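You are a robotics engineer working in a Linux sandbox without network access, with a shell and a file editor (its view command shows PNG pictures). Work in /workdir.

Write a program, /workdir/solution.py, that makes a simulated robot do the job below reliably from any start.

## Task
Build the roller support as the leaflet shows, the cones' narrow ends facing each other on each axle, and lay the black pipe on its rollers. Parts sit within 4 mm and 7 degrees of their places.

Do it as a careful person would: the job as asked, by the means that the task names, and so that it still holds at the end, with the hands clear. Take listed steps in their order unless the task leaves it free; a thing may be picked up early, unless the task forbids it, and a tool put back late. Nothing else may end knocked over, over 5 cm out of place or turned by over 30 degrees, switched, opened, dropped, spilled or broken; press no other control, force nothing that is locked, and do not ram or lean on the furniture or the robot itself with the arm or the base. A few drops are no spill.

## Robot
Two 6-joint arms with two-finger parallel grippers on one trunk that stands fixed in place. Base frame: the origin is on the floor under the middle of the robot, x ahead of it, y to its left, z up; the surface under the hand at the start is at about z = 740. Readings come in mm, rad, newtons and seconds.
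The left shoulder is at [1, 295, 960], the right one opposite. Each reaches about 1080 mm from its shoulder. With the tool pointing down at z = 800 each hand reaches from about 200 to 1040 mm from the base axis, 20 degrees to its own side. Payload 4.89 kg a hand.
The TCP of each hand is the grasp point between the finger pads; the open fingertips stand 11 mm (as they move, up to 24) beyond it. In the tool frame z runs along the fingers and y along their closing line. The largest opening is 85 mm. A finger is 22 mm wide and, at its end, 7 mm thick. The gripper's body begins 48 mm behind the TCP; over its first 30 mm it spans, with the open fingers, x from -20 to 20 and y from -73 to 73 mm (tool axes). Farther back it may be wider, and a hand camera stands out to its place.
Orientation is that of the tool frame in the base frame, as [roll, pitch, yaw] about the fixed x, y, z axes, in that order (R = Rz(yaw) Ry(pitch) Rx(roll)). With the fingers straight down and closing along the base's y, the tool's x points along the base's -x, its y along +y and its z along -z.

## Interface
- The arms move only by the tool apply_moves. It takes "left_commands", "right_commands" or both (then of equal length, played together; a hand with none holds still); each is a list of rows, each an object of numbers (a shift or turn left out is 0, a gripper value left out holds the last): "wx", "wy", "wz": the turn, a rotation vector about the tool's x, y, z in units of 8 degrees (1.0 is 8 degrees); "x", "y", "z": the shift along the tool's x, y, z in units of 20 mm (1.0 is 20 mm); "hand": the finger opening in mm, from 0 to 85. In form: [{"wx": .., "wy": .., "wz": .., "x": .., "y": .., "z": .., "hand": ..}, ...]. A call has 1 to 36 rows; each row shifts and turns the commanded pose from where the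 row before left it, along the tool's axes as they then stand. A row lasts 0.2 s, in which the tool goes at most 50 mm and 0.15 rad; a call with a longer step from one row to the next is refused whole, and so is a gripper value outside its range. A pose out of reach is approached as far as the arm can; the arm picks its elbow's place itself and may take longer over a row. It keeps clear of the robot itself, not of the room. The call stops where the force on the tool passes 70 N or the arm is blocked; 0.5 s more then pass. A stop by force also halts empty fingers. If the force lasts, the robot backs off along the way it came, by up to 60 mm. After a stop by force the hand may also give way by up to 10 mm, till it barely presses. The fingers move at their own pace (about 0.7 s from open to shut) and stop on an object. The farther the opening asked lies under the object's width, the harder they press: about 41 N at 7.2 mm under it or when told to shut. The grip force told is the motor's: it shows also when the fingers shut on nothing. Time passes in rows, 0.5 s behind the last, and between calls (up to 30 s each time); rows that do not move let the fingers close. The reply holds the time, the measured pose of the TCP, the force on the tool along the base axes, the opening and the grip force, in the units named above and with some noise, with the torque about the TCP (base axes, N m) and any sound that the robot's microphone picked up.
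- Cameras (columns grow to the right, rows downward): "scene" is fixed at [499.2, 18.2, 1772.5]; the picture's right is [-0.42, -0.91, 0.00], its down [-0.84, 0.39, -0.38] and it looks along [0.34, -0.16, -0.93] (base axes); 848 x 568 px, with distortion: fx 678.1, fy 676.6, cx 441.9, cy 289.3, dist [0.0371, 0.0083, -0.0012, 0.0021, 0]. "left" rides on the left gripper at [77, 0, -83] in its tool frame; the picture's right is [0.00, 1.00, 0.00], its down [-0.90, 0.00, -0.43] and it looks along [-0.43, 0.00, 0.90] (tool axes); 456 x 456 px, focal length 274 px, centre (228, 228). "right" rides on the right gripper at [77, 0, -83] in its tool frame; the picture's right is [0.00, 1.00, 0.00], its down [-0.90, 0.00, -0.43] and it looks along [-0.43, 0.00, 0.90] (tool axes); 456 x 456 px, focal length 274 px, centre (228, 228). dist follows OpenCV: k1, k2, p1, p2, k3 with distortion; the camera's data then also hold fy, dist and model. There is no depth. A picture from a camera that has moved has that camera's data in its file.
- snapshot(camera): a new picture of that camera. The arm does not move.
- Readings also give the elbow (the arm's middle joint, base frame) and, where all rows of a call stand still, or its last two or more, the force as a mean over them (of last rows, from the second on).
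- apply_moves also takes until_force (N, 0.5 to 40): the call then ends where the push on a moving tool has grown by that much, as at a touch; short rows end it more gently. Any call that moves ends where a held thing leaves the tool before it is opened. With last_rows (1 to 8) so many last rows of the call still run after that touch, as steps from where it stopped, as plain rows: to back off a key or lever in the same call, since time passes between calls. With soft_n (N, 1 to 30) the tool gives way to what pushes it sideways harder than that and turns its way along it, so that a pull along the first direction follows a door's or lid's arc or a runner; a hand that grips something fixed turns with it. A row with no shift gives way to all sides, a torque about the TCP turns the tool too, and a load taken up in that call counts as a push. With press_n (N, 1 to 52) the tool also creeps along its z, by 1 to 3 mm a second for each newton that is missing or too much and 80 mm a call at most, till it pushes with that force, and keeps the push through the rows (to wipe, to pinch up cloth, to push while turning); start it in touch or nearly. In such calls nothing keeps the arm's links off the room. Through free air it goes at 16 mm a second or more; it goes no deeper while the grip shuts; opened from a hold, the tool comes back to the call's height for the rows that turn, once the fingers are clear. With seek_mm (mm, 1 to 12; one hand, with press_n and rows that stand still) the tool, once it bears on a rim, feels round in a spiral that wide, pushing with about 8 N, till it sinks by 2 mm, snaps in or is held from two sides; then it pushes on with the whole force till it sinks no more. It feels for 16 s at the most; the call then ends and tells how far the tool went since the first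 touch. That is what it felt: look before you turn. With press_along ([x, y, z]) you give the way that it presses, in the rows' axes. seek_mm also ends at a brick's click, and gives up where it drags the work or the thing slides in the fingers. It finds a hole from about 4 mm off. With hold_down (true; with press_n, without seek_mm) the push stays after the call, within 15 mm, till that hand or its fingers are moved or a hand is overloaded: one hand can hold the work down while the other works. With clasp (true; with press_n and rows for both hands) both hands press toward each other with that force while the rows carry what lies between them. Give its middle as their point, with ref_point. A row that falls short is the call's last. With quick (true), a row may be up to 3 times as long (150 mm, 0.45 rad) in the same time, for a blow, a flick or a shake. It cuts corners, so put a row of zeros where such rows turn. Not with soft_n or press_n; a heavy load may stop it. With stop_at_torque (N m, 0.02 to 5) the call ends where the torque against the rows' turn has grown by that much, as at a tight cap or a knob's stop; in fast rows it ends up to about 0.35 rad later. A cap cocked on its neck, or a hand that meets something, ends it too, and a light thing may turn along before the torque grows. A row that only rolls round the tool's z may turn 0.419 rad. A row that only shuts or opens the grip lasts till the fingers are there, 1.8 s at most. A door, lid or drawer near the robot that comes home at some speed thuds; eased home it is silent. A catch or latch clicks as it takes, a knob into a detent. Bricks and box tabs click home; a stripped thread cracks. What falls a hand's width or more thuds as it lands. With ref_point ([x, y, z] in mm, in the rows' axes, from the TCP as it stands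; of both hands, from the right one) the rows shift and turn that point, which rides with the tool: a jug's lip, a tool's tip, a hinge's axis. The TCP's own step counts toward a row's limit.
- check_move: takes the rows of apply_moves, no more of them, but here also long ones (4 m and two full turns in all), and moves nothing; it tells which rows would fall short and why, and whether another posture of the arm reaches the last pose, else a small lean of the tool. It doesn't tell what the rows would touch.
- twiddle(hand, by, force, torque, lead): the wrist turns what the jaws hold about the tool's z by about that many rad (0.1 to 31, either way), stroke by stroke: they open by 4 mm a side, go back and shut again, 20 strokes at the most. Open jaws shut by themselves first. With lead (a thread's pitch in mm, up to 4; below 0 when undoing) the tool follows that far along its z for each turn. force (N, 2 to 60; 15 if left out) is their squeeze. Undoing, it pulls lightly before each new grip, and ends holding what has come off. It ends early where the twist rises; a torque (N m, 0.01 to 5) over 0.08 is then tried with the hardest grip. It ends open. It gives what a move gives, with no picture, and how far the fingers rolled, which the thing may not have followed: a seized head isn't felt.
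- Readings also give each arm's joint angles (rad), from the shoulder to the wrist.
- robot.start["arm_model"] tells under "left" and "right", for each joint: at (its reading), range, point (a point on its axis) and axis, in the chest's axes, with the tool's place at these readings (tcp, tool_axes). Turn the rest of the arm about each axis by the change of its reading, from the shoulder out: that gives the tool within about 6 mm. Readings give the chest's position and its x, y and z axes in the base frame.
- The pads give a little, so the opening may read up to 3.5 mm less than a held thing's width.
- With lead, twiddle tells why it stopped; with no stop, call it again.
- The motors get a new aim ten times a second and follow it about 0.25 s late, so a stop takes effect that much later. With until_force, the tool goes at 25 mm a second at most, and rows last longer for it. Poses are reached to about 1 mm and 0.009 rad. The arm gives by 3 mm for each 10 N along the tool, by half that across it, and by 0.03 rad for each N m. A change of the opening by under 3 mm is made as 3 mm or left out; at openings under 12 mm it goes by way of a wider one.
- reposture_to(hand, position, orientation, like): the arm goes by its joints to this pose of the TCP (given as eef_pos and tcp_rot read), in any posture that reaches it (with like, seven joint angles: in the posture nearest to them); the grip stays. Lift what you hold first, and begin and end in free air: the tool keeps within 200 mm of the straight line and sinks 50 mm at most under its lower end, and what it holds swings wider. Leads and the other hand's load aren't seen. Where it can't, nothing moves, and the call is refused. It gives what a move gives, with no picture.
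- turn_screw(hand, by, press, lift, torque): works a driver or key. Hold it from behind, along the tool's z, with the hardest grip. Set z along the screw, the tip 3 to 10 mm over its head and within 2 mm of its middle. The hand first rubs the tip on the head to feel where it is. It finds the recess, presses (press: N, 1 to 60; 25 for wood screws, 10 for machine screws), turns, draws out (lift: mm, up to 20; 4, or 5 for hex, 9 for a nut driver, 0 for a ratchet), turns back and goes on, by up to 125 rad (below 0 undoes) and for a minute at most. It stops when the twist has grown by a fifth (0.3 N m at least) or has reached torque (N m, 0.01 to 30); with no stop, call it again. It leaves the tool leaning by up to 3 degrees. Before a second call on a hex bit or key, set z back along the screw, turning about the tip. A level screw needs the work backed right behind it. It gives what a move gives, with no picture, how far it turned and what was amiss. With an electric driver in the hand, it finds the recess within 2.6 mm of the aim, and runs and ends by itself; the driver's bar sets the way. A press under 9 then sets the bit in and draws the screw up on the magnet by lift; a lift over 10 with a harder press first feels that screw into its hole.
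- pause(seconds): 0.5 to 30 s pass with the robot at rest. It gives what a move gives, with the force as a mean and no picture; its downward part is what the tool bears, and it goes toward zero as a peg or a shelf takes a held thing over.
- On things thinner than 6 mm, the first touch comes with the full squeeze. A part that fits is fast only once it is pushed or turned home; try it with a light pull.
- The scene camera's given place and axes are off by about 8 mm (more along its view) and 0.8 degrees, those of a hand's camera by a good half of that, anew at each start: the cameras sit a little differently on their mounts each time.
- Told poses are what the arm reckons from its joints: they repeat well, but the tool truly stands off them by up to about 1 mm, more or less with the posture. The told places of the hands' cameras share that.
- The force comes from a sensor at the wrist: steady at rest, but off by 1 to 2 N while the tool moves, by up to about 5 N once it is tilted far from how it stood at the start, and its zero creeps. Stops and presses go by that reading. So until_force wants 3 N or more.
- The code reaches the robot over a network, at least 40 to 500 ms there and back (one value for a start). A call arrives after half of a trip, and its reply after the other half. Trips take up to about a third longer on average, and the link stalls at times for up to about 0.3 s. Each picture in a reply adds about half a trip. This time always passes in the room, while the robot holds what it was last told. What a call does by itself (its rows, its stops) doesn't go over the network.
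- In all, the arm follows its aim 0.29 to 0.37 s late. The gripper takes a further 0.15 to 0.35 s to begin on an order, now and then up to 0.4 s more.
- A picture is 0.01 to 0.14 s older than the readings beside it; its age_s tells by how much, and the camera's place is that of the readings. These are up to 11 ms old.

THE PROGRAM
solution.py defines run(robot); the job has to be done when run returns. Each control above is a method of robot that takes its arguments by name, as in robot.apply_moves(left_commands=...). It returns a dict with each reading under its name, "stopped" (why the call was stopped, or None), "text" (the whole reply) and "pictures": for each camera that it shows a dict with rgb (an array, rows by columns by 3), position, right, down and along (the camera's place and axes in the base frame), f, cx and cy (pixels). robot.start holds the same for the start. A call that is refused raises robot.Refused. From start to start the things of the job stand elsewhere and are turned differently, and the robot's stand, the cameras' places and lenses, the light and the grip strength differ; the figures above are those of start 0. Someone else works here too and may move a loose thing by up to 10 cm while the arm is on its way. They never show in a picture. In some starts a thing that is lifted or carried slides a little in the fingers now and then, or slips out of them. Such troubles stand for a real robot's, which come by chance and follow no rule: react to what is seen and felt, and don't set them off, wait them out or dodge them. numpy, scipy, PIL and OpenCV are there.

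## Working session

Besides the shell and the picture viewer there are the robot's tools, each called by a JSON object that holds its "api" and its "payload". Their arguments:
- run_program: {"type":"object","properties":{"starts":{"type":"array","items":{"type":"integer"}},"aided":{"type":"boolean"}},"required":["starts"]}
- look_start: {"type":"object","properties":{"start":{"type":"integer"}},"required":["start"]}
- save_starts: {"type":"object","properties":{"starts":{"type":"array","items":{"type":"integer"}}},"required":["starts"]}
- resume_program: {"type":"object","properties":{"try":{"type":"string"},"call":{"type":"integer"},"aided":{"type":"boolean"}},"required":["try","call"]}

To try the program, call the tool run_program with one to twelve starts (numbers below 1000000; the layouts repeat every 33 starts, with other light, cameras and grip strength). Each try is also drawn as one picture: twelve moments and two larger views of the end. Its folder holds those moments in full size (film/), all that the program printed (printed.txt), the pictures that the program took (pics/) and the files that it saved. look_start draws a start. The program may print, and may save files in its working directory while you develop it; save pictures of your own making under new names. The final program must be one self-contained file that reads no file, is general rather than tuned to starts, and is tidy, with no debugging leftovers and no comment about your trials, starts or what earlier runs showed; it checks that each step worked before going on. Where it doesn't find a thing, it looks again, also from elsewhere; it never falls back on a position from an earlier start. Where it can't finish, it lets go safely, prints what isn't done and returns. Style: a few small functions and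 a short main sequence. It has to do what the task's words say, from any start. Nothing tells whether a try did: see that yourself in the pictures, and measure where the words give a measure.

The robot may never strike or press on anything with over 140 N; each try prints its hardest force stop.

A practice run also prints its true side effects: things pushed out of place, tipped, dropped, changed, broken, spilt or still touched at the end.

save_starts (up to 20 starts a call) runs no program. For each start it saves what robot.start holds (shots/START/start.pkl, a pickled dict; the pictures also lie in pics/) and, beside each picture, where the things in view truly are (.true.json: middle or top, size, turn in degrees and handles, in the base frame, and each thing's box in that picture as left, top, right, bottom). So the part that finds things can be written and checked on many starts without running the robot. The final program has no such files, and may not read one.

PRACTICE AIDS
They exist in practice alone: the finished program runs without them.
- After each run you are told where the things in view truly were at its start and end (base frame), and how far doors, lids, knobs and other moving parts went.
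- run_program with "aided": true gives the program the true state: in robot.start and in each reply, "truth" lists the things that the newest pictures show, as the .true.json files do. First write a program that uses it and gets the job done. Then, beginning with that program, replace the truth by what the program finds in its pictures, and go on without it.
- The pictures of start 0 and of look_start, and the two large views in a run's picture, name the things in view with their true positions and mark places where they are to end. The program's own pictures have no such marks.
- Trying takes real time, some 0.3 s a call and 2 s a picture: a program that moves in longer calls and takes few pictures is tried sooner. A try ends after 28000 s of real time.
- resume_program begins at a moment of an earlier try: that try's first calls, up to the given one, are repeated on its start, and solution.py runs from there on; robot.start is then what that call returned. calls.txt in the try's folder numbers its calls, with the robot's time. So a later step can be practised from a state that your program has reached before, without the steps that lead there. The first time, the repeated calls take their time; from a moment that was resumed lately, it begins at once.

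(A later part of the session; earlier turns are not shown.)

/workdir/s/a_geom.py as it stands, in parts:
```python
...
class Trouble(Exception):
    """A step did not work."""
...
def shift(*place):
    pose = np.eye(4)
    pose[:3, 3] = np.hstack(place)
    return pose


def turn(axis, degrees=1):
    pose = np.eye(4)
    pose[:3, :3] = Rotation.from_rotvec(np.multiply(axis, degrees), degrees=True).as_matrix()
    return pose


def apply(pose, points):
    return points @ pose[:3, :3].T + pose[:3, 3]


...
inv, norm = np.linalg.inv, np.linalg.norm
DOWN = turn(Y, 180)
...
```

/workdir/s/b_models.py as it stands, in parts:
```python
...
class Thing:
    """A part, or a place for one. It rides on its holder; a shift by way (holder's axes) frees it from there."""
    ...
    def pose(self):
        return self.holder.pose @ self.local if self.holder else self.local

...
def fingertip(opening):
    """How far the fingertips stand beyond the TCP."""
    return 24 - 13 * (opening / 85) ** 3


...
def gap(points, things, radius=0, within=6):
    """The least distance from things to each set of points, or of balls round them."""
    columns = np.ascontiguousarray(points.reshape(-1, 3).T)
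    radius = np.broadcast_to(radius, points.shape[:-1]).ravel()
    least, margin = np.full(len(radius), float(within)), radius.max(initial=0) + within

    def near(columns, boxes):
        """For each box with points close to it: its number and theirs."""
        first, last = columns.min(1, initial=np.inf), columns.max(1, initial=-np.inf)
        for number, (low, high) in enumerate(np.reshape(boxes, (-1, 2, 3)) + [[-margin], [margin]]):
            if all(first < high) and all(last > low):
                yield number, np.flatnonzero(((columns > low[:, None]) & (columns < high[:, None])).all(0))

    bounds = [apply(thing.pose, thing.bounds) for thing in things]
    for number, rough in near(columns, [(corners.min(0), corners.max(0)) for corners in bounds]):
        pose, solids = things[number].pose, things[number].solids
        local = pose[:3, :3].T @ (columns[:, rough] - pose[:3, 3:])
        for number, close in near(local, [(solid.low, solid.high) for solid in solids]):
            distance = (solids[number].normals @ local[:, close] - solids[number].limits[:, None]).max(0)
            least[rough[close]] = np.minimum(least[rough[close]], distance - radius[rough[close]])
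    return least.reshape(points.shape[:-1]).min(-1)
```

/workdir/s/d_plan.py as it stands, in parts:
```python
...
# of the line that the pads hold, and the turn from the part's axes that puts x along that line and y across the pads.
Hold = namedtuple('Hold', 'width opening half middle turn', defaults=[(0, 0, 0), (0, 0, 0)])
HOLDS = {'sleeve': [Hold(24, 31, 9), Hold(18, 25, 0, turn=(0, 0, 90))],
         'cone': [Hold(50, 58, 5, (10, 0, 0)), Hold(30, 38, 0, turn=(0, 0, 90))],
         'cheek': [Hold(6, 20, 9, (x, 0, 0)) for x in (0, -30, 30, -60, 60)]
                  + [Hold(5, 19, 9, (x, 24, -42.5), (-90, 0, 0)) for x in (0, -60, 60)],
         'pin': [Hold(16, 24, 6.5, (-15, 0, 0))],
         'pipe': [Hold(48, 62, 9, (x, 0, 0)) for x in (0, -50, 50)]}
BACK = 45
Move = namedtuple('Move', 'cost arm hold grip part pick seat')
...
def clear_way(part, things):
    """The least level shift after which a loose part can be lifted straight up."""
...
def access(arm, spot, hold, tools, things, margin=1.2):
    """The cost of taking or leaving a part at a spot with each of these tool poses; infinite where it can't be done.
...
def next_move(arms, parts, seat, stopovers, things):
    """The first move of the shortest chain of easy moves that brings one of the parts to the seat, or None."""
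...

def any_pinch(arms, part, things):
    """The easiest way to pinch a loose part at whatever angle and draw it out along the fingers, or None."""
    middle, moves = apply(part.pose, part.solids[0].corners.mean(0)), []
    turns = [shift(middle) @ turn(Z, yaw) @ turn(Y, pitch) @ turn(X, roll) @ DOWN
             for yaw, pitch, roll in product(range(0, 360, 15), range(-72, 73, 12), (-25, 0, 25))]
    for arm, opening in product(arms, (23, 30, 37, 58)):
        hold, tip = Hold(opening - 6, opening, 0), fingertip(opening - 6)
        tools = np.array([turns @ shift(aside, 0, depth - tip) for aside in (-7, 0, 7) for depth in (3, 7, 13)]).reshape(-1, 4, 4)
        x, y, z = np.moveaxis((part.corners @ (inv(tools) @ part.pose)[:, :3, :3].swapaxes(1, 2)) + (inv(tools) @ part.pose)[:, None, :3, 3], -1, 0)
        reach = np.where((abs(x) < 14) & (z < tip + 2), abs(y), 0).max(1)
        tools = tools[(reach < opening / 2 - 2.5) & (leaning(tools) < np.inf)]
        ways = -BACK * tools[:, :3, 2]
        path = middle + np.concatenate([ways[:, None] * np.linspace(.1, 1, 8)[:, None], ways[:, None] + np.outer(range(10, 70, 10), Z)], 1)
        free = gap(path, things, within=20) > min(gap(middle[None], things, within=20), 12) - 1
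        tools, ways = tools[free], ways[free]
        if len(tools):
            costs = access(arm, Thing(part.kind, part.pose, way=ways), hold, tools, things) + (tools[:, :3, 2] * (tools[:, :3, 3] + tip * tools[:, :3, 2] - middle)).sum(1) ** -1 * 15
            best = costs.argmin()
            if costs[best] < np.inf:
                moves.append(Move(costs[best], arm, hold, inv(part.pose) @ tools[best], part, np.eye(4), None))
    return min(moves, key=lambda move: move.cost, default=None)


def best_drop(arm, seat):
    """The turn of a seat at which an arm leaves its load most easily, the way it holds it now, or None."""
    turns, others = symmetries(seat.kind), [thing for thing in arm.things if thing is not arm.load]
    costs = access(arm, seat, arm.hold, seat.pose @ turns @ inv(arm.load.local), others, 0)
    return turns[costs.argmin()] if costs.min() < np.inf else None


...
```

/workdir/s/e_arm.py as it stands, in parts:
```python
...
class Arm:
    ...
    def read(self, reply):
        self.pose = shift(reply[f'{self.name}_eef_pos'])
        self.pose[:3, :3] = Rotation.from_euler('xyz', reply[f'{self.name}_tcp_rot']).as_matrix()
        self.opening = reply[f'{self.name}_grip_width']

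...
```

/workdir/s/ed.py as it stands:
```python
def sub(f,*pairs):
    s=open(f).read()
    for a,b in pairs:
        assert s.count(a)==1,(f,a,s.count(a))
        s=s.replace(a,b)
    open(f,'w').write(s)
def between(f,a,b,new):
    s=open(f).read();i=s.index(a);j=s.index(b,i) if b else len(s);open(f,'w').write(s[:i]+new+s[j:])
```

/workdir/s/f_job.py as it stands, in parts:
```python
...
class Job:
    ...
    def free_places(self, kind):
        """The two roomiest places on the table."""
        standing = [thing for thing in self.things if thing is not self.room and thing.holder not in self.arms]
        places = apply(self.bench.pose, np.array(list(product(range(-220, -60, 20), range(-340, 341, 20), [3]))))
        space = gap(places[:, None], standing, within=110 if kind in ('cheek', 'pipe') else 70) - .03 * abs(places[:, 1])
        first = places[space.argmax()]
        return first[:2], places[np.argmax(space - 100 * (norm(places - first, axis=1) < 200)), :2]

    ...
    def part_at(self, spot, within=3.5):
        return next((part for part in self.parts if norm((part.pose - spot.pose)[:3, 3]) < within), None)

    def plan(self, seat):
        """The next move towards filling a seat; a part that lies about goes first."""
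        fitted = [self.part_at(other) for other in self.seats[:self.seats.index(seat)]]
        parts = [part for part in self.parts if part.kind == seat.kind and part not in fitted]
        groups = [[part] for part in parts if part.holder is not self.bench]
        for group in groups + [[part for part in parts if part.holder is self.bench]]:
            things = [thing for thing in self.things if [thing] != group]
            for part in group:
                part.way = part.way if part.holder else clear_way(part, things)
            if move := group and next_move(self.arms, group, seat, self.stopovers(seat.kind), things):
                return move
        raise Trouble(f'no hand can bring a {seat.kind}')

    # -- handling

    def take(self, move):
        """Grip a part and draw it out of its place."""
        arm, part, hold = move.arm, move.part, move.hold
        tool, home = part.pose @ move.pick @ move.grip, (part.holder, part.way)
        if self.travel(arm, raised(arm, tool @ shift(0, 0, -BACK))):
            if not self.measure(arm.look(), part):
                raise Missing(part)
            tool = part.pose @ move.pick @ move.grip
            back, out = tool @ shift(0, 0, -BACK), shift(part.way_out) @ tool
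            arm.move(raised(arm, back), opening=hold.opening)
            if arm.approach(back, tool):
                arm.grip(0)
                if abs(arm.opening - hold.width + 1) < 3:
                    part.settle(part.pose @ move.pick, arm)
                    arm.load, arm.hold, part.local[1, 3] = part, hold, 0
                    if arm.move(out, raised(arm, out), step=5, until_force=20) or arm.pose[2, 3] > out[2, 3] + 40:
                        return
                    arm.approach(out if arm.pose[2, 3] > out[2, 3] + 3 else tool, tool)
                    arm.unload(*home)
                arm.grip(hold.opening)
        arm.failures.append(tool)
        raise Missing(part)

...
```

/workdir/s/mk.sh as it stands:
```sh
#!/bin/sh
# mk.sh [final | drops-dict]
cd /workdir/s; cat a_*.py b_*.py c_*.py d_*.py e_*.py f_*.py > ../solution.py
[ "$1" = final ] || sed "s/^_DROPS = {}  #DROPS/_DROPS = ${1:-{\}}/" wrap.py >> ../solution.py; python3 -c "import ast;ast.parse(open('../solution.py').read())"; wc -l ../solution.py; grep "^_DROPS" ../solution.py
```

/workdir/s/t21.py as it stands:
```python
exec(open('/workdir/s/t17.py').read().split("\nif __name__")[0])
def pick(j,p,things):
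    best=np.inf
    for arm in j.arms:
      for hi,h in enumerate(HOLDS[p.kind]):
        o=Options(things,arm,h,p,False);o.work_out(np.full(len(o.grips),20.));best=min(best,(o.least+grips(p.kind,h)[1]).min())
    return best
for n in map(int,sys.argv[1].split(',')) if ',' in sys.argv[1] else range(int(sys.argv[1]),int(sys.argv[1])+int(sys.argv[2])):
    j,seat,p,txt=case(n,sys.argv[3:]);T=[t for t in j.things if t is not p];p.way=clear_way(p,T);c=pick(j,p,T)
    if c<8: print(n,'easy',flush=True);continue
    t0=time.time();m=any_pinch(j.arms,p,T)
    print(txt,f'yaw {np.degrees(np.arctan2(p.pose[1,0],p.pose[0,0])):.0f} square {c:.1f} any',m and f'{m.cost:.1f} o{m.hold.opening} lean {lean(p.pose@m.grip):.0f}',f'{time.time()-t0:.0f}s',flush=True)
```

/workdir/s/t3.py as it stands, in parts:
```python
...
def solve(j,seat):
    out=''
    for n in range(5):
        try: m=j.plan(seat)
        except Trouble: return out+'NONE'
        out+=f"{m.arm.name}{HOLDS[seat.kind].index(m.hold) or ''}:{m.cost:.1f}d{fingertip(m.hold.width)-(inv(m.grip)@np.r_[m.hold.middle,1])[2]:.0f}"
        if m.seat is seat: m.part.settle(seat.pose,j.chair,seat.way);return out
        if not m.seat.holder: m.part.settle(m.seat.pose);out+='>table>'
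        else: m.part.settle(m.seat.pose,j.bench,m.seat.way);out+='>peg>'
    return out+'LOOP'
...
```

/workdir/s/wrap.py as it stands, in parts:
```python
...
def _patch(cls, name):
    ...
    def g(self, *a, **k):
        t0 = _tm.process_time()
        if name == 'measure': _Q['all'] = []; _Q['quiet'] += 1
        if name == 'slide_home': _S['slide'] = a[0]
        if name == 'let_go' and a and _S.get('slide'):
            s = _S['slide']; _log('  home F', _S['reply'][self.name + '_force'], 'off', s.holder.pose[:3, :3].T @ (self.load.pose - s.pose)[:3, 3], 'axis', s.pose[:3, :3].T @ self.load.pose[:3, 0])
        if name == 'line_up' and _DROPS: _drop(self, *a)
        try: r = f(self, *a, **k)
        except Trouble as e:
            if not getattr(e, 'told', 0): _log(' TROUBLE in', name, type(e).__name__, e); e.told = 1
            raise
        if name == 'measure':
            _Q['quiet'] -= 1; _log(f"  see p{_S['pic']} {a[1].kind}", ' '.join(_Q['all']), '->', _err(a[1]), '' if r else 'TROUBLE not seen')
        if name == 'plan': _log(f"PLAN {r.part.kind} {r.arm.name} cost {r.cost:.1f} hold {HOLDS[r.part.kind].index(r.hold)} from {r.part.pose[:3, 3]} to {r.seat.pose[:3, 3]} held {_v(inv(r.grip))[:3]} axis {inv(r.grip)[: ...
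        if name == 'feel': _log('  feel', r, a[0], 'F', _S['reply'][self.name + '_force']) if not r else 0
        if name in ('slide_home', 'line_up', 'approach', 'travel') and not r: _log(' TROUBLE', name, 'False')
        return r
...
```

```bash
cd /workdir/s; python3 - <<'E'
exec(open('ed.py').read())
between('d_plan.py','def any_pinch(','def best_drop(','''def any_pinch(arms, part, spot, things):
    """The easiest way to pinch a loose part at whatever angle, to draw it out along the fingers and to bring it to a spot."""
    middle, moves = apply(part.pose, part.solids[0].corners.mean(0)), []
    turns = np.array([shift(middle) @ turn(Z, yaw) @ turn(Y, pitch) @ turn(X, roll) @ DOWN
                      for yaw, pitch, roll in product(range(0, 360, 15), range(-72, 73, 12), (-25, 0, 25))])
    for opening, aside, depth in product((23, 30, 37, 58), (-7, 0, 7), (-3, 3, 7, 13)):
        hold, tip = Hold(opening - 6, opening, 0, give=22), fingertip(opening - 6)
        tools = turns @ shift(aside, 0, depth - tip)
        x, y, z = (inv(tools) @ part.pose @ np.c_[part.corners, np.ones(len(part.corners))].T).swapaxes(0, 1)[:3]
        widest, held = ([np.where((abs(x) < 11 + rim) & (z < tip + rim), side * y, 0).max(1) for side in (-1, 1)] for rim in (4, -1))
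        tools = tools[(np.max(widest, 0) < opening / 2 - 2.5) & (np.subtract(widest, held).max(0) < .7) & (np.min(held, 0) > 5)]
        ways = -BACK * tools[:, :3, 2]
        path = middle + ways[:, None] * np.minimum(np.arange(1, 15) / 8, 1)[:, None] + np.outer(np.arange(-7, 7).clip(0) * 10, Z)
        free = gap(path, things, within=12) > gap(middle[None], things, within=12) - 1
        for arm in arms if free.any() else ():
            costs = access(arm, Thing(part.kind, part.pose, way=ways[free]), hold, tools[free], things) + (13 - depth) / 4
            moves.append(Move(costs.min(), arm, hold, inv(part.pose) @ tools[free][costs.argmin()], part, np.eye(4), spot))
    move = min(moves, key=lambda move: move.cost, default=None)
    if move and move.cost < np.inf:
        part.way = -BACK * (part.pose @ move.grip)[:3, 2]
        return move


''')
sub('d_plan.py',("'width opening half middle turn', defaults=[(0, 0, 0), (0, 0, 0)])","'width opening half middle turn give', defaults=[(0, 0, 0), (0, 0, 0), 4])"))
sub('f_job.py',("if abs(arm.opening - hold.width + 1) < 3:","if max(hold.width - hold.give, 2) < arm.opening < hold.width + 2:"),
("arm.load, arm.hold, part.local[1, 3] = part, hold, 0","arm.load, arm.hold, part.local[1, 3] = part, hold, inv(move.grip)[1, 3]"))
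between('f_job.py','    def plan(self, seat):','    # -- handling','''    def plan(self, seat):
        """The next move towards filling a seat; a part that lies about goes first."""
        fitted = [self.part_at(other) for other in self.seats[:self.seats.index(seat)]]
        parts = [part for part in self.parts if part.kind == seat.kind and part not in fitted]
        stopovers = self.stopovers(seat.kind)
        for part in (part for part in parts if part.holder is not self.bench):
            others = [thing for thing in self.things if thing is not part]
            part.way = part.way if part.holder else clear_way(part, others)
            spot = Thing(part.kind, shift(stopovers[-1].pose[:2, 3] - part.pose[:2, 3], 0) @ part.pose, way=12 * Z)
            if move := next_move(self.arms, [part], seat, stopovers, others) or any_pinch(self.arms, part, spot, others):
                return move
        stocked = [part for part in parts if part.holder is self.bench]
        if move := stocked and next_move(self.arms, stocked, seat, stopovers, self.things):
            return move
        raise Trouble(f'no hand can bring a {seat.kind}')

''')
sub('t21.py',("any_pinch(j.arms,p,T)","any_pinch(j.arms,p,None,T)"))
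E
(timeout 500 python3 t21.py 1,9,16,17,27,28,38,39,44,48,50,54,57,69,76,88,91 0 sleeve > /tmp/a.txt &  timeout 500 python3 t21.py 0 80 pin > /tmp/b.txt; wait); cat /tmp/b.txt | grep -c easy; cat /tmp/a.txt /tmp/b.txt | grep -v easy
```

```text
70
1 L15 s6 sleeve t1 h0 b[ -34. -395.] c[302. -72.] yaw -14 square inf any 5.7 o30 lean 24 1s
9 L13 s1 sleeve t1 h10 b[-90.  32.] c[-104.  -52.] yaw 10 square inf any 4.2 o58 lean 36 2s
16 L17 s6 sleeve t0 h6 b[  -3. -356.] c[320. -82.] yaw -45 square inf any None 1s
17 L24 s1 sleeve t1 h10 b[-91.  73.] c[-23.   5.] yaw -95 square inf any 4.4 o30 lean nan 1s
27 L0 s1 sleeve t0 h6 b[ -8. 178.] c[ 93. 167.] yaw 106 square 8.8 any 4.4 o30 lean 36 1s
28 L21 s0 sleeve t0 h6 b[  -6. -183.] c[124. -89.] yaw -77 square inf any None 1s
38 L8 s7 sleeve t0 h0 b[-48. 331.] c[203. 226.] yaw -135 square inf any 2.8 o58 lean 24 2s
39 L32 s6 sleeve t1 h0 b[ -33. -356.] c[-386. -110.] yaw 54 square inf any 6.1 o37 lean 24 1s
44 L22 s1 sleeve t1 h0 b[-24. 217.] c[-289.  101.] yaw 59 square 9.1 any 4.8 o30 lean 24 2s
48 L4 s7 sleeve t0 h0 b[-37. 384.] c[-474.  -80.] yaw -106 square 8.9 any 5.6 o37 lean 36 1s
50 L25 s6 sleeve t1 h10 b[-169.  -43.] c[-86. -44.] yaw 145 square inf any 5.3 o58 lean 36 2s
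54 L10 s6 sleeve t0 h10 b[-48.  22.] c[-97. -64.] yaw 62 square inf any 4.0 o58 lean 12 1s
57 L2 s7 sleeve t0 h0 b[-46. 397.] c[-431.   53.] yaw 174 square inf any 5.4 o37 lean 36 1s
69 L1 s6 sleeve t1 h0 b[ -38. -392.] c[490.  60.] yaw -14 square 8.5 any 4.8 o30 lean 36 1s
76 L18 s0 sleeve t0 h0 b[ -24. -206.] c[-171.  166.] yaw 11 square inf any 4.5 o58 lean 24 1s
88 L16 s7 sleeve t0 h6 b[ -5. 372.] c[-103.  400.] yaw 132 square inf any None 1s
91 L24 s1 sleeve t0 h0 b[-35. 146.] c[ 39. -62.] yaw -163 square inf any 4.7 o58 lean 12 1s
2 L27 s9 pin t0 h0 b[-153.  424.] c[ 332. -215.] yaw 99 square inf any 5.6 o37 lean 24 1s
13 L29 s10 pin t0 h10 b[-122.   48.] c[-38. -24.] yaw -139 square inf any None 1s
16 L17 s9 pin t0 h0 b[-176.  445.] c[-468.  142.] yaw -53 square inf any 3.7 o30 lean 24 1s
18 L29 s10 pin t0 h0 b[-86. 418.] c[ 268. -235.] yaw 171 square inf any 4.2 o30 lean 24 1s
22 L25 s10 pin t0 h0 b[-175.  118.] c[-128.  111.] yaw 172 square inf any 4.4 o30 lean 12 1s
23 L1 s10 pin t0 h0 b[-101.  373.] c[-277.   77.] yaw -114 square inf any 5.9 o58 lean 36 1s
53 L24 s9 pin t0 h10 b[-69.  43.] c[-57. -11.] yaw -1 square inf any None 1s
59 L26 s9 pin t0 h0 b[-199.  420.] c[373. 149.] yaw -178 square inf any None 1s
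62 L14 s9 pin t0 h6 b[-234.  381.] c[-413. -212.] yaw -62 square inf any 2.6 o58 lean 12 1s
70 L21 s10 pin t0 h0 b[-157.  420.] c[-267.  394.] yaw 163 square inf any None 0s<string>:39: RuntimeWarning: invalid value encountered in arccos
```

```bash
cd /workdir/s; python3 - <<'E'
exec(open('ed.py').read())
between('d_plan.py','def any_pinch(','def best_drop(','''def pinches(part, middle, hold, depth):
    """Tool poses at any angle at which the pads close on the widest of a part."""
    turns = np.array([shift(middle) @ turn(Z, yaw) @ turn(Y, pitch) @ turn(X, roll) @ DOWN
                      for yaw, pitch, roll in product(range(0, 360, 15), range(-72, 73, 12), (-25, 0, 25))])
    tip = fingertip(hold.width)
    tools = np.vstack([turns @ shift(aside, 0, depth - tip) for aside in (-7, 0, 7)])
    x, y, z = np.einsum('tij,tcj->itc', inv(tools)[:, :3, :3], apply(part.pose, part.corners) - tools[:, None, :3, 3])
    near, held = (np.array([np.where((abs(x) < 11 + rim) & (z < tip + rim), side * y, 0).max(1) for side in (-1, 1)])
                  for rim in (4, -1))
    tools[:, :3, 3] += tools[:, :3, 1] * (near[1] - near[0])[:, None] / 2
    return tools[(near.sum(0) < hold.width + 1) & (held > np.maximum(near - .7, 5)).all(0)]


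def any_pinch(arms, part, spot, things):
    """The easiest way to pinch a loose part anyhow, draw it out along the fingers and bring it to a spot, or None."""
    middle, moves = apply(part.pose, part.solids[0].corners.mean(0)), []
    for width, depth in product((17, 24, 31, 52), (-3, 3, 7, 13)):
        hold = Hold(width, width + 6, 0, give=22)
        tools = pinches(part, middle, hold, depth)
        ways = -BACK * tools[:, :3, 2]
        path = np.linspace([0, 0], [2, 120], 15).clip([0, 60], [1, 120]) - [0, 60]
        free = gap(middle + ways[:, None] * path[:, :1] + path[:, 1:] * Z, things, within=12) > gap(middle[None], things, within=12) - 1
        for arm in arms if free.any() else ():
            costs = access(arm, Thing(part.kind, part.pose, way=ways[free]), hold, tools[free], things) + (13 - depth) / 4
            moves.append(Move(costs.min(), arm, hold, inv(part.pose) @ tools[free][costs.argmin()], part, np.eye(4), spot))
    if move := min((move for move in moves if move.cost < np.inf), key=lambda move: move.cost, default=None):
        part.way = -BACK * (part.pose @ move.grip)[:3, 2]
    return move


''')
E
(timeout 500 python3 t21.py 1,9,16,17,27,28,38,39,44,48,50,54,57,69,76,88,91 0 sleeve > /tmp/a.txt &  timeout 500 python3 t21.py 2,13,16,18,22,23,53,59,62,70 80 pin > /tmp/b.txt; wait); cat /tmp/a.txt /tmp/b.txt | grep -v easy
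```

```text
1 L15 s6 sleeve t1 h0 b[ -34. -395.] c[302. -72.] yaw -14 square inf any 5.7 o30 lean 24 1s
9 L13 s1 sleeve t1 h10 b[-90.  32.] c[-104.  -52.] yaw 10 square inf any 4.2 o58 lean 36 1s
16 L17 s6 sleeve t0 h6 b[  -3. -356.] c[320. -82.] yaw -45 square inf any None 1s
17 L24 s1 sleeve t1 h10 b[-91.  73.] c[-23.   5.] yaw -95 square inf any 4.4 o30 lean nan 1s
27 L0 s1 sleeve t0 h6 b[ -8. 178.] c[ 93. 167.] yaw 106 square 8.8 any 4.4 o30 lean 36 1s
28 L21 s0 sleeve t0 h6 b[  -6. -183.] c[124. -89.] yaw -77 square inf any None 1s
38 L8 s7 sleeve t0 h0 b[-48. 331.] c[203. 226.] yaw -135 square inf any 2.8 o58 lean 24 2s
39 L32 s6 sleeve t1 h0 b[ -33. -356.] c[-386. -110.] yaw 54 square inf any 5.3 o30 lean 28 1s
44 L22 s1 sleeve t1 h0 b[-24. 217.] c[-289.  101.] yaw 59 square 9.1 any 4.8 o30 lean 24 1s
48 L4 s7 sleeve t0 h0 b[-37. 384.] c[-474.  -80.] yaw -106 square 8.9 any 5.6 o37 lean 36 1s
50 L25 s6 sleeve t1 h10 b[-169.  -43.] c[-86. -44.] yaw 145 square inf any 5.3 o58 lean 36 1s
54 L10 s6 sleeve t0 h10 b[-48.  22.] c[-97. -64.] yaw 62 square inf any 4.0 o58 lean 12 1s
57 L2 s7 sleeve t0 h0 b[-46. 397.] c[-431.   53.] yaw 174 square inf any 5.4 o37 lean 36 1s
69 L1 s6 sleeve t1 h0 b[ -38. -392.] c[490.  60.] yaw -14 square 8.5 any 4.8 o30 lean 36 1s
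76 L18 s0 sleeve t0 h0 b[ -24. -206.] c[-171.  166.] yaw 11 square inf any 4.5 o58 lean 24 1s
88 L16 s7 sleeve t0 h6 b[ -5. 372.] c[-103.  400.] yaw 132 square inf any None 1s
91 L24 s1 sleeve t0 h0 b[-35. 146.] c[ 39. -62.] yaw -163 square inf any 4.7 o58 lean 12 1s
2 L27 s9 pin t0 h0 b[-153.  424.] c[ 332. -215.] yaw 99 square inf any 5.4 o30 lean 12 1s
13 L29 s10 pin t0 h10 b[-122.   48.] c[-38. -24.] yaw -139 square inf any None 2s
16 L17 s9 pin t0 h0 b[-176.  445.] c[-468.  142.] yaw -53 square inf any 3.7 o30 lean 24 2s
18 L29 s10 pin t0 h0 b[-86. 418.] c[ 268. -235.] yaw 171 square inf any 4.2 o30 lean 24 2s
22 L25 s10 pin t0 h0 b[-175.  118.] c[-128.  111.] yaw 172 square inf any 2.6 o58 lean 0 2s
23 L1 s10 pin t0 h0 b[-101.  373.] c[-277.   77.] yaw -114 square inf any 3.6 o58 lean 24 2s
53 L24 s9 pin t0 h10 b[-69.  43.] c[-57. -11.] yaw -1 square inf any None 2s
59 L26 s9 pin t0 h0 b[-199.  420.] c[373. 149.] yaw -178 square inf any 2.9 o58 lean 12 1s
62 L14 s9 pin t0 h6 b[-234.  381.] c[-413. -212.] yaw -62 square inf any 2.1 o58 lean 12 2s
70 L21 s10 pin t0 h0 b[-157.  420.] c[-267.  394.] yaw 163 square inf any None 2s<string>:39: RuntimeWarning: invalid value encountered in arccos
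```

```bash
cd /workdir/s; python3 - <<'E'
exec(open('ed.py').read())
sub('d_plan.py',("(near.sum(0) < hold.width + 1) &","(abs(near.sum(0) - hold.width + 2.5) < 3.5) &"),
("product((17, 24, 31, 52), (-3, 3, 7, 13))","product(range(17, 53, 7), (-3, 3, 7, 13))"),("give=22","give=16"),
("""        path = np.linspace([0, 0], [2, 120], 15).clip([0, 60], [1, 120]) - [0, 60]
        free = gap(middle + ways[:, None] * path[:, :1] + path[:, 1:] * Z, things, within=12) > gap(middle[None], things, within=12) - 1
""","""        path = np.hstack([np.linspace(0, ways, 8, axis=1), np.linspace(ways, ways + 60 * Z, 7, axis=1)])
        free = gap(middle + path, things, within=12) > gap(middle[None], things, within=12) - 1
"""))
sub('b_models.py',("    return least.reshape(points.shape[:-1]).min(-1)","    return least.reshape(points.shape[:-1]).min(-1, initial=within)"))
E
(timeout 500 python3 t21.py 1,9,16,17,27,28,38,39,44,48,50,54,57,69,76,88,91 0 sleeve > /tmp/a.txt &  timeout 500 python3 t21.py 2,13,16,18,22,23,53,59,62,70 80 pin > /tmp/b.txt; wait); cat /tmp/a.txt /tmp/b.txt | grep -v easy | cut -d' ' -f1,4-
```

```text
1 sleeve t1 h0 b[ -34. -395.] c[302. -72.] yaw -14 square inf any 5.7 o30 lean 24 1s
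9 sleeve t1 h10 b[-90.  32.] c[-104.  -52.] yaw 10 square inf any 5.4 o30 lean 48 1s
16 sleeve t0 h6 b[  -3. -356.] c[320. -82.] yaw -45 square inf any None 1s
17 sleeve t1 h10 b[-91.  73.] c[-23.   5.] yaw -95 square inf any 4.4 o30 lean nan 1s
27 sleeve t0 h6 b[ -8. 178.] c[ 93. 167.] yaw 106 square 8.8 any 4.4 o30 lean 36 1s
28 sleeve t0 h6 b[  -6. -183.] c[124. -89.] yaw -77 square inf any None 1s
38 sleeve t0 h0 b[-48. 331.] c[203. 226.] yaw -135 square inf any 2.9 o37 lean 24 1s
39 sleeve t1 h0 b[ -33. -356.] c[-386. -110.] yaw 54 square inf any 5.3 o30 lean 28 1s
44 sleeve t1 h0 b[-24. 217.] c[-289.  101.] yaw 59 square 9.1 any 4.8 o30 lean 24 1s
48 sleeve t0 h0 b[-37. 384.] c[-474.  -80.] yaw -106 square 8.9 any 5.6 o37 lean 36 1s
50 sleeve t1 h10 b[-169.  -43.] c[-86. -44.] yaw 145 square inf any None 1s
54 sleeve t0 h10 b[-48.  22.] c[-97. -64.] yaw 62 square inf any 8.6 o37 lean 63 1s
57 sleeve t0 h0 b[-46. 397.] c[-431.   53.] yaw 174 square inf any 5.4 o37 lean 36 1s
69 sleeve t1 h0 b[ -38. -392.] c[490.  60.] yaw -14 square 8.5 any 4.8 o30 lean 36 1s
76 sleeve t0 h0 b[ -24. -206.] c[-171.  166.] yaw 11 square inf any 4.5 o37 lean 24 1s
88 sleeve t0 h6 b[ -5. 372.] c[-103.  400.] yaw 132 square inf any None 1s
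91 sleeve t0 h0 b[-35. 146.] c[ 39. -62.] yaw -163 square inf any 6.4 o37 lean 28 1s
2 pin t0 h0 b[-153.  424.] c[ 332. -215.] yaw 99 square inf any 5.4 o30 lean 12 2s
13 pin t0 h10 b[-122.   48.] c[-38. -24.] yaw -139 square inf any None 2s
16 pin t0 h0 b[-176.  445.] c[-468.  142.] yaw -53 square inf any 3.7 o30 lean 24 2s
18 pin t0 h0 b[-86. 418.] c[ 268. -235.] yaw 171 square inf any 4.2 o30 lean 24 2s
22 pin t0 h0 b[-175.  118.] c[-128.  111.] yaw 172 square inf any 2.6 o58 lean 0 2s
23 pin t0 h0 b[-101.  373.] c[-277.   77.] yaw -114 square inf any 3.6 o58 lean 24 2s
53 pin t0 h10 b[-69.  43.] c[-57. -11.] yaw -1 square inf any None 2s
59 pin t0 h0 b[-199.  420.] c[373. 149.] yaw -178 square inf any 2.9 o58 lean 12 2s
62 pin t0 h6 b[-234.  381.] c[-413. -212.] yaw -62 square inf any 2.2 o58 lean 12 2s
70 pin t0 h0 b[-157.  420.] c[-267.  394.] yaw 163 square inf any None 2s<string>:39: RuntimeWarning: invalid value encountered in arccos
```

```bash
cd /workdir/s; python3 - <<'E'
exec(open('ed.py').read())
between('f_job.py','    def plan(self, seat):','    # -- handling','''    def plan(self, seat):
        """The next move towards filling a seat; a part that lies about goes first."""
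        fitted = [self.part_at(other) for other in self.seats[:self.seats.index(seat)]]
        parts = [part for part in self.parts if part.kind == seat.kind and part not in fitted]
        stocked, stopovers = [part for part in parts if part.holder is self.bench], self.stopovers(seat.kind)
        for part in (part for part in parts if part not in stocked):
            others = [thing for thing in self.things if thing is not part]
            part.way = part.way if part.holder else clear_way(part, others)
            if move := next_move(self.arms, [part], seat, stopovers, others):
                return move
            spot = Thing(part.kind, shift(self.free_places(part.kind)[0] - part.pose[:2, 3], 0) @ part.pose, way=12 * Z)
            if move := not part.holder and any_pinch(self.arms, part, spot, others):
                return move
        if move := stocked and next_move(self.arms, stocked, seat, stopovers, self.things):
            return move
        raise Trouble(f'no hand can bring a {seat.kind}')

''')
sub('wrap.py',("hold {HOLDS[r.part.kind].index(r.hold)}","hold {HOLDS[r.part.kind].index(r.hold) if r.hold in HOLDS[r.part.kind] else 'ANY'}"))
sub('t3.py',("{HOLDS[seat.kind].index(m.hold) or ''}","{(HOLDS[seat.kind].index(m.hold) if m.hold in HOLDS[seat.kind] else 'A') or ''}"))
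E
./mk.sh "dict.fromkeys(range(12), .35)"
```

```text
1286 ../solution.py
_DROPS = dict.fromkeys(range(12), .35)
```

{"api": "run_program", "payload": {"starts": [8,9,10,11,12,13], "aided": true}}

```text
start 8: the program ran to its end; ended at 671 s after 217 calls; force stops 2, the hardest at 100 N; side effects: none; picture: runs/030_start8/film.png
truly, at the start (base frame, mm): roller chair middle [787.0, -212.0, 774.0], turned -49.0 degrees; spacer sleeve middle [888.0, 197.0, 794.0], turned -90.0 degrees; cone roller middle [881.0, 135.0, 794.0], turned -90.0 degrees; cone roller middle [881.0, 55.0, 794.0], turned -90.0 degrees; spacer sleeve middle [888.0, -7.0, 794.0], turned -90.0 degrees; linch pin middle [690.0, 200.0, 774.0], turned -90.0 degrees; spacer sleeve middle [888.0, -373.0, 794.0], turned -90.0 degrees; cone roller middle [881.0, -435.0, 794.0], turned -90.0 degrees; cone roller middle [881.0, -515.0, 794.0], turned -90.0 degrees; spacer sleeve middle [888.0, -577.0, 794.0], turned -90.0 degrees; linch pin middle [750.0, 200.0, 774.0], turned -90.0 degrees; front cheek middle [724.0, 30.0, 769.0], turned -80.0 degrees; heating pipe middle [716.0, -460.0, 770.0], turned -180.0 degrees
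truly, at the end (base frame, mm): roller chair middle [787.0, -212.0, 774.0], turned -49.0 degrees; spacer sleeve middle [888.0, 197.0, 794.0], turned -90.0 degrees; cone roller middle [881.0, 135.0, 794.0], turned -90.0 degrees; cone roller middle [830.0, -188.0, 765.0], turned -10.0 degrees; spacer sleeve middle [803.0, -132.0, 794.0], turned -49.0 degrees; linch pin middle [690.0, 200.0, 774.0], turned -90.0 degrees; spacer sleeve middle [869.0, -207.0, 794.0], turned -49.0 degrees; cone roller middle [850.0, -223.0, 794.0], turned 131.0 degrees; cone roller middle [784.0, -148.0, 794.0], turned -49.0 degrees; spacer sleeve middle [888.0, -577.0, 794.0], turned -90.0 degrees; linch pin middle [750.0, 200.0, 774.0], turned -90.0 degrees; front cheek middle [724.0, 30.0, 769.0], turned -80.0 degrees; heating pipe middle [716.0, -460.0, 770.0], turned -180.0 degrees
Stopped, as the cone is lost. Not fitted: cone, cone, sleeve, sleeve, cheek, pin, pin, pipe

start 9: the program ran to its end; ended at 503 s after 166 calls; force stops 0; side effects: rs sleeve3 on the floor; picture: runs/030_start9/film.png
truly, at the start (base frame, mm): roller chair middle [802.0, -170.0, 774.0], turned -155.0 degrees; spacer sleeve middle [938.0, 247.0, 794.0], turned -90.0 degrees; cone roller middle [931.0, 185.0, 794.0], turned -90.0 degrees; cone roller middle [931.0, 105.0, 794.0], turned -90.0 degrees; spacer sleeve middle [938.0, 43.0, 794.0], turned -90.0 degrees; linch pin middle [740.0, 250.0, 774.0], turned -90.0 degrees; spacer sleeve middle [938.0, -323.0, 794.0], turned -90.0 degrees; cone roller middle [931.0, -385.0, 794.0], turned -90.0 degrees; cone roller middle [931.0, -465.0, 794.0], turned -90.0 degrees; spacer sleeve middle [938.0, -527.0, 794.0], turned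 -90.0 degrees; linch pin middle [800.0, 250.0, 774.0], turned -90.0 degrees; front cheek middle [805.0, 22.0, 769.0], turned 144.0 degrees; heating pipe middle [766.0, -410.0, 770.0], turned -180.0 degrees
truly, at the end (base frame, mm): roller chair middle [802.0, -170.0, 774.0], turned -155.0 degrees; spacer sleeve middle [938.0, 247.0, 794.0], turned -90.0 degrees; cone roller middle [931.0, 185.0, 794.0], turned -90.0 degrees; cone roller middle [931.0, 105.0, 794.0], turned -90.0 degrees; spacer sleeve middle [841.0, -127.0, 759.0], turned -142.0 degrees; linch pin middle [740.0, 250.0, 774.0], turned -90.0 degrees; spacer sleeve middle [783.0, -250.0, 794.0], turned -155.0 degrees; cone roller middle [931.0, -385.0, 794.0], turned -90.0 degrees; cone roller middle [931.0, -465.0, 794.0], turned -90.0 degrees; linch pin middle [800.0, 250.0, 774.0], turned -90.0 degrees; front cheek middle [805.0, 22.0, 769.0], turned 144.0 degrees; heating pipe middle [766.0, -410.0, 770.0], turned -180.0 degrees
Stopped, as the sleeve is lost. Not fitted: sleeve, cone, cone, cone, cone, sleeve, sleeve, cheek, pin, pin, pipe

start 10: the program ran to its end; ended at 744 s after 254 calls; force stops 0; side effects: none; picture: runs/030_start10/film.png
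truly, at the start (base frame, mm): roller chair middle [782.0, -133.0, 774.0], turned 33.0 degrees; spacer sleeve middle [888.0, 247.0, 794.0], turned -90.0 degrees; cone roller middle [881.0, 185.0, 794.0], turned -90.0 degrees; cone roller middle [881.0, 105.0, 794.0], turned -90.0 degrees; spacer sleeve middle [888.0, 43.0, 794.0], turned -90.0 degrees; linch pin middle [690.0, 250.0, 774.0], turned -90.0 degrees; spacer sleeve middle [888.0, -323.0, 794.0], turned -90.0 degrees; cone roller middle [881.0, -385.0, 794.0], turned -90.0 degrees; cone roller middle [881.0, -465.0, 794.0], turned -90.0 degrees; spacer sleeve middle [888.0, -527.0, 794.0], turned -90.0 degrees; linch pin middle [750.0, 250.0, 774.0], turned -90.0 degrees; front cheek middle [709.0, 101.0, 769.0], turned 140.0 degrees; heating pipe middle [716.0, -410.0, 770.0], turned -180.0 degrees
truly, at the end (base frame, mm): roller chair middle [782.0, -132.0, 774.0], turned 33.0 degrees; spacer sleeve middle [899.0, 106.0, 758.0], turned -93.0 degrees; cone roller middle [734.0, -150.0, 794.0], turned -147.0 degrees; cone roller middle [818.0, -96.0, 794.0], turned 33.0 degrees; spacer sleeve middle [705.0, -105.0, 794.0], turned 33.0 degrees; linch pin middle [690.0, 250.0, 774.0], turned -90.0 degrees; spacer sleeve middle [789.0, -51.0, 794.0], turned 33.0 degrees; cone roller middle [802.0, -71.0, 794.0], turned 33.0 degrees; cone roller middle [718.0, -125.0, 794.0], turned 33.0 degrees; spacer sleeve middle [831.0, -116.0, 794.0], turned 33.0 degrees; linch pin middle [750.0, 250.0, 774.0], turned -90.0 degrees; front cheek middle [709.0, 101.0, 769.0], turned 140.0 degrees; heating pipe middle [716.0, -410.0, 770.0], turned -180.0 degrees
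Stopped, as no hand can bring a sleeve. Not fitted: sleeve, cheek, pin, pin, pipe

start 11: the program ran to its end; ended at 614 s after 192 calls; force stops 0; side effects: none; picture: runs/030_start11/film.png
truly, at the start (base frame, mm): roller chair middle [800.0, -135.0, 774.0], turned -100.0 degrees; spacer sleeve middle [888.0, 247.0, 794.0], turned -90.0 degrees; cone roller middle [881.0, 185.0, 794.0], turned -90.0 degrees; cone roller middle [881.0, 105.0, 794.0], turned -90.0 degrees; spacer sleeve middle [888.0, 43.0, 794.0], turned -90.0 degrees; linch pin middle [690.0, 250.0, 774.0], turned -90.0 degrees; spacer sleeve middle [888.0, -323.0, 794.0], turned -90.0 degrees; cone roller middle [881.0, -385.0, 794.0], turned -90.0 degrees; cone roller middle [881.0, -465.0, 794.0], turned -90.0 degrees; spacer sleeve middle [888.0, -527.0, 794.0], turned -90.0 degrees; linch pin middle [750.0, 250.0, 774.0], turned -90.0 degrees; front cheek middle [701.0, 118.0, 769.0], turned -126.0 degrees; heating pipe middle [716.0, -410.0, 770.0], turned -180.0 degrees
truly, at the end (base frame, mm): roller chair middle [800.0, -135.0, 774.0], turned -100.0 degrees; spacer sleeve middle [888.0, 247.0, 794.0], turned -90.0 degrees; cone roller middle [881.0, 185.0, 794.0], turned -90.0 degrees; cone roller middle [742.0, 110.0, 760.0], turned -146.0 degrees; spacer sleeve middle [872.0, -97.0, 794.0], turned -100.0 degrees; linch pin middle [690.0, 250.0, 774.0], turned -90.0 degrees; spacer sleeve middle [855.0, -195.0, 794.0], turned -100.0 degrees; cone roller middle [832.0, -191.0, 794.0], turned -100.0 degrees; cone roller middle [848.0, -93.0, 794.0], turned -100.0 degrees; spacer sleeve middle [888.0, -527.0, 794.0], turned -90.0 degrees; linch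 pin middle [750.0, 250.0, 774.0], turned -90.0 degrees; front cheek middle [701.0, 118.0, 769.0], turned -126.0 degrees; heating pipe middle [716.0, -410.0, 770.0], turned -180.0 degrees
Stopped, as the cone is lost. Not fitted: cone, cone, sleeve, sleeve, cheek, pin, pin, pipe

start 12: the program ran to its end; ended at 1304 s after 442 calls; force stops 0; side effects: rs sleeve3 on the floor; picture: runs/030_start12/film.png
truly, at the start (base frame, mm): roller chair middle [783.0, -166.0, 774.0], turned -175.0 degrees; spacer sleeve middle [888.0, 247.0, 794.0], turned -90.0 degrees; cone roller middle [881.0, 185.0, 794.0], turned -90.0 degrees; cone roller middle [881.0, 105.0, 794.0], turned -90.0 degrees; spacer sleeve middle [888.0, 43.0, 794.0], turned -90.0 degrees; linch pin middle [690.0, 250.0, 774.0], turned -90.0 degrees; spacer sleeve middle [888.0, -323.0, 794.0], turned -90.0 degrees; cone roller middle [881.0, -385.0, 794.0], turned -90.0 degrees; cone roller middle [881.0, -465.0, 794.0], turned -90.0 degrees; spacer sleeve middle [888.0, -527.0, 794.0], turned -90.0 degrees; linch pin middle [750.0, 250.0, 774.0], turned -90.0 degrees; front cheek middle [779.0, 74.0, 769.0], turned 74.0 degrees; heating pipe middle [716.0, -410.0, 770.0], turned -180.0 degrees
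truly, at the end (base frame, mm): roller chair middle [783.0, -166.0, 774.0], turned -175.0 degrees; spacer sleeve middle [888.0, 247.0, 794.0], turned -90.0 degrees; cone roller middle [834.0, -173.0, 794.0], turned -175.0 degrees; cone roller middle [735.0, -180.0, 794.0], turned -175.0 degrees; spacer sleeve middle [839.0, -227.0, 794.0], turned -175.0 degrees; linch pin middle [690.0, 250.0, 774.0], turned -90.0 degrees; spacer sleeve middle [739.0, -235.0, 794.0], turned -175.0 degrees; cone roller middle [737.0, -211.0, 794.0], turned -175.0 degrees; cone roller middle [837.0, -203.0, 794.0], turned -175.0 degrees; linch pin middle [750.0, 250.0, 774.0], turned -90.0 degrees; front cheek middle [780.0, 75.0, 769.0], turned 74.0 degrees; heating pipe middle [716.0, -410.0, 770.0], turned -180.0 degrees
Stopped, as the sleeve is lost. Not fitted: sleeve, sleeve, cheek, pin, pin, pipe

start 13: the program ran to its end; ended at 894 s after 313 calls; force stops 0; side effects: none; picture: runs/030_start13/film.png
truly, at the start (base frame, mm): roller chair middle [747.0, -48.0, 774.0], turned 20.0 degrees; spacer sleeve middle [888.0, 297.0, 794.0], turned -90.0 degrees; cone roller middle [881.0, 235.0, 794.0], turned -90.0 degrees; cone roller middle [881.0, 155.0, 794.0], turned -90.0 degrees; spacer sleeve middle [888.0, 93.0, 794.0], turned -90.0 degrees; linch pin middle [690.0, 300.0, 774.0], turned -90.0 degrees; spacer sleeve middle [888.0, -273.0, 794.0], turned -90.0 degrees; cone roller middle [881.0, -335.0, 794.0], turned -90.0 degrees; cone roller middle [881.0, -415.0, 794.0], turned -90.0 degrees; spacer sleeve middle [888.0, -477.0, 794.0], turned -90.0 degrees; linch pin middle [750.0, 300.0, 774.0], turned -90.0 degrees; front cheek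 middle [677.0, 174.0, 769.0], turned 76.0 degrees; heating pipe middle [716.0, -360.0, 770.0], turned -180.0 degrees
truly, at the end (base frame, mm): roller chair middle [747.0, -48.0, 774.0], turned 20.0 degrees; spacer sleeve middle [798.0, -43.0, 794.0], turned 20.0 degrees; cone roller middle [696.0, -55.0, 794.0], turned 20.0 degrees; cone roller middle [790.0, -20.0, 794.0], turned 20.0 degrees; spacer sleeve middle [678.0, -4.0, 794.0], turned 20.0 degrees; linch pin middle [690.0, 300.0, 774.0], turned -90.0 degrees; spacer sleeve middle [772.0, 30.0, 794.0], turned 20.0 degrees; cone roller middle [780.0, 8.0, 794.0], turned 20.0 degrees; cone roller middle [686.0, -26.0, 794.0], turned 20.0 degrees; spacer sleeve middle [880.0, -588.0, 752.0], turned 93.0 degrees; linch pin middle [750.0, 300.0, 774.0], turned -90.0 degrees; front cheek middle [677.0, 174.0, 769.0], turned 76.0 degrees; heating pipe middle [716.0, -360.0, 770.0], turned -180.0 degrees
Stopped, as no hand can bring a sleeve. Not fitted: sleeve, cheek, pin, pin, pipe
```

```bash
cd /workdir/s; python3 chk.py 30
```

```text
== 030_start8 BAD 1.0 1.1 1.3 1.6 29.3 28.7 78.2 77.6 269.8/-31 475.5/0 398.8/0 287.7/-41 Stopped, as the cone is lost. Not fitted: cone, cone, sleeve, sleeve, cheek, pin, pin, pipe
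  186.6 cone R0.3 SLIP Xtravel [p27 cone 0.90 e1 t0/180] [p30 cone 0.85 e1 t0/180] 
  381.0 cone R1.5 DROP Xput [p46 cone 0.36 e268 t90/64] [p49 cone 0.05 e271 t90/64] [p51 cone 0.12 e284 t90/61] [p53 cone 0.10 e80 t90/89] [p55 cone 0.19 e96 t90/37] [p57 cone 0.08 e80 t90/90] [p59 cone 0.16 e212 t90/88] [p61 cone 0.13 e296 t90/61] [p63 cone 0.25 e284 t90/61] [p65 cone 0.29 e278 t90/75] !travel !travel !travel [p67 cone 0.24 e91 t90/61] [p69 cone 0.10 e79 t90/89] [p71 cone 0.11 e292 t90/88] Xfind_again
== 030_start9 BAD 1.5 94.7 221.8 209.7 250.2 239.6 77.5 37.4 158.4/-61 410.4/0 369.6/0 231.0/65 e sleeve is lost. Not fitted: sleeve, cone, cone, cone, cone, sleeve, sleeve, cheek, pin, pin, pipe
  137.7 sleeve R4.0 DROP snd Xput [p23 sleeve 0.61 e2 t0/180] [p26 sleeve 0.56 e1 t0/180] 
  230.8 sleeve R6.8 SLIP Xtake snd [p34 sleeve 0.15 e310 t90/90] [p36 sleeve 0.19 e160 t90/90] [p38 sleeve 0.15 e316 t90/89] [p40 sleeve 0.11 e36 t0/90] [p42 sleeve 0.25 e25 t90/88] [p45 sleeve 0.29 e15 t90/90] [p47 sleeve 0.17 e12 t90/90] [p49 sleeve 0.16 e311 t90/89] [p51 sleeve 0.17 e311 t90/88] [p53 sleeve 0.29 e316 t90/83] [p56 sleeve 0.12 e310 t90/90] [p58 sleeve 0.12 e36 t0/90] [p60 sleeve 0.28 e20 t90/90] [p63 sleeve 0.15 e17 t90/89] [p65 sleeve 0.12 e13 t90/90] Xfind_again
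== 030_start10 BAD 1.3 1.1 1.2 1.0 1.1 1.0 1.1 77.6 282.0/-73 396.2/0 439.6/0 311.3/57 Stopped, as no hand can bring a sleeve. Not fitted: sleeve, cheek, pin, pin, pipe
  186.4 cone R0.3 DROP snd Xput [p27 cone 0.94 e1 t0/180] [p30 cone 0.84 e1 t0/180] 
  387.0 cone R2.2 DROP snd Xput [p46 cone 0.89 e1 t119/61] [p49 cone 0.92 e1 t119/61] 
  633.5 sleeve R8.3 DROP Xput [p69 sleeve 0.69 e1 t90/87] [p72 sleeve 0.79 e1 t90/87] Xplan
== 030_start11 BAD 1.2 1.2 1.1 1.5 30.3 29.0 77.6 77.3 253.9/-26 429.1/0 331.8/0 299.2/10 Stopped, as the cone is lost. Not fitted: cone, cone, sleeve, sleeve, cheek, pin, pin, pipe
  304.1 cone R2.5 DROP snd Xput [p35 cone 0.13 e154 t119/107] [p37 cone 0.10 e79 t90/89] [p39 cone 0.10 e74 t90/92] [p41 cone 0.09 e85 t90/86] [p43 cone 0.11 e201 t90/90] [p45 cone 0.27 e203 t90/88] [p48 cone 0.15 e147 t90/61] [p50 cone 0.10 e80 t90/89] [p52 cone 0.12 e79 t90/89] [p54 cone 0.11 e80 t90/90] [p56 cone 0.13 e78 t90/89] [p58 cone 0.13 e201 t90/90] [p60 cone 0.27 e204 t90/88] [p63 cone 0.23 e135 t90/61] Xfind_again
== 030_start12 BAD 1.0 1.3 1.0 1.3 1.9 1.1 77.9 78.7 202.6/69 387.0/0 386.1/0 238.1/85 Stopped, as the sleeve is lost. Not fitted: sleeve, sleeve, cheek, pin, pin, pipe
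  137.4 sleeve R2.7 SLIP snd Xtravel [p23 sleeve 0.90 e0 t90/90] [p26 sleeve 0.91 e0 t90/90] 
  221.8 sleeve R4.6 SLIP snd Xtravel [p34 sleeve 0.53 e1 t90/90] [p37 sleeve 0.66 e1 t90/90] 
  463.6 cone L1.1 DROP snd Xput [p57 cone 0.83 e1 t119/61] [p60 cone 0.85 e1 t119/61] 
  562.8 cone R2.7 sliderr[0 -0.6 5.2] tilt110/104 !slide_home !slide_home !slide_home !slide_home !slide_home SLIP Xtravel [p75 cone 0.88 e0 t0/180] [p78 cone 0.76 e0 t0/180] 
  842.0 cone R3.8 DROP snd Xput [p94 cone 0.78 e1 t120/61] [p97 cone 0.72 e1 t120/61] 
  992.5 sleeve R2.9 DROP Xput snd [p109 sleeve 0.10 e106 t90/91] [p111 sleeve 0.04 e87 t90/90] [p113 sleeve 0.15 e102 t90/90] [p115 sleeve 0.47 e9 t90/88] [p118 sleeve 0.29 e6 t90/86] [p120 sleeve 0.15 e309 t90/88] [p122 sleeve 0.17 e11 t90/91] [p124 sleeve 0.15 e11 t90/90] [p126 sleeve 0.05 e108 t90/90] [p128 sleeve 0.29 e314 t90/83] [p131 sleeve 0.16 e302 t90/89] [p133 sleeve 0.46 e9 t90/90] [p136 sleeve 0.29 e6 t90/89] [p138 sleeve 0.18 e309 t90/87] [p140 sleeve 0.15 e13 t90/91] Xfind_again
== 030_start13 BAD 1.0 1.0 1.1 1.2 1.2 1.1 1.1 78.0 271.8/56 369.1/0 399.6/0 343.5/70 Stopped, as no hand can bring a sleeve. Not fitted: sleeve, cheek, pin, pin, pipe
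  284.9 cone L0.6 DROP snd Xput [p35 cone 0.96 e1 t0/180] [p38 cone 0.97 e1 t0/180] 
  379.0 cone L11.2>via Xput [p49 cone 0.45 e2 t90/92] [p52 cone 0.54 e1 t90/90] 
  546.0 cone L1.1 DROP Xput [p64 cone 0.78 e2 t118/61] [p67 cone 0.84 e1 t118/61] 
  731.1 sleeve R2.9 DROP snd Xput [p83 sleeve 0.61 e6 t90/84] [p86 sleeve 0.85 e0 t90/90] 
  815.6 sleeve L7.3 Xplan
```

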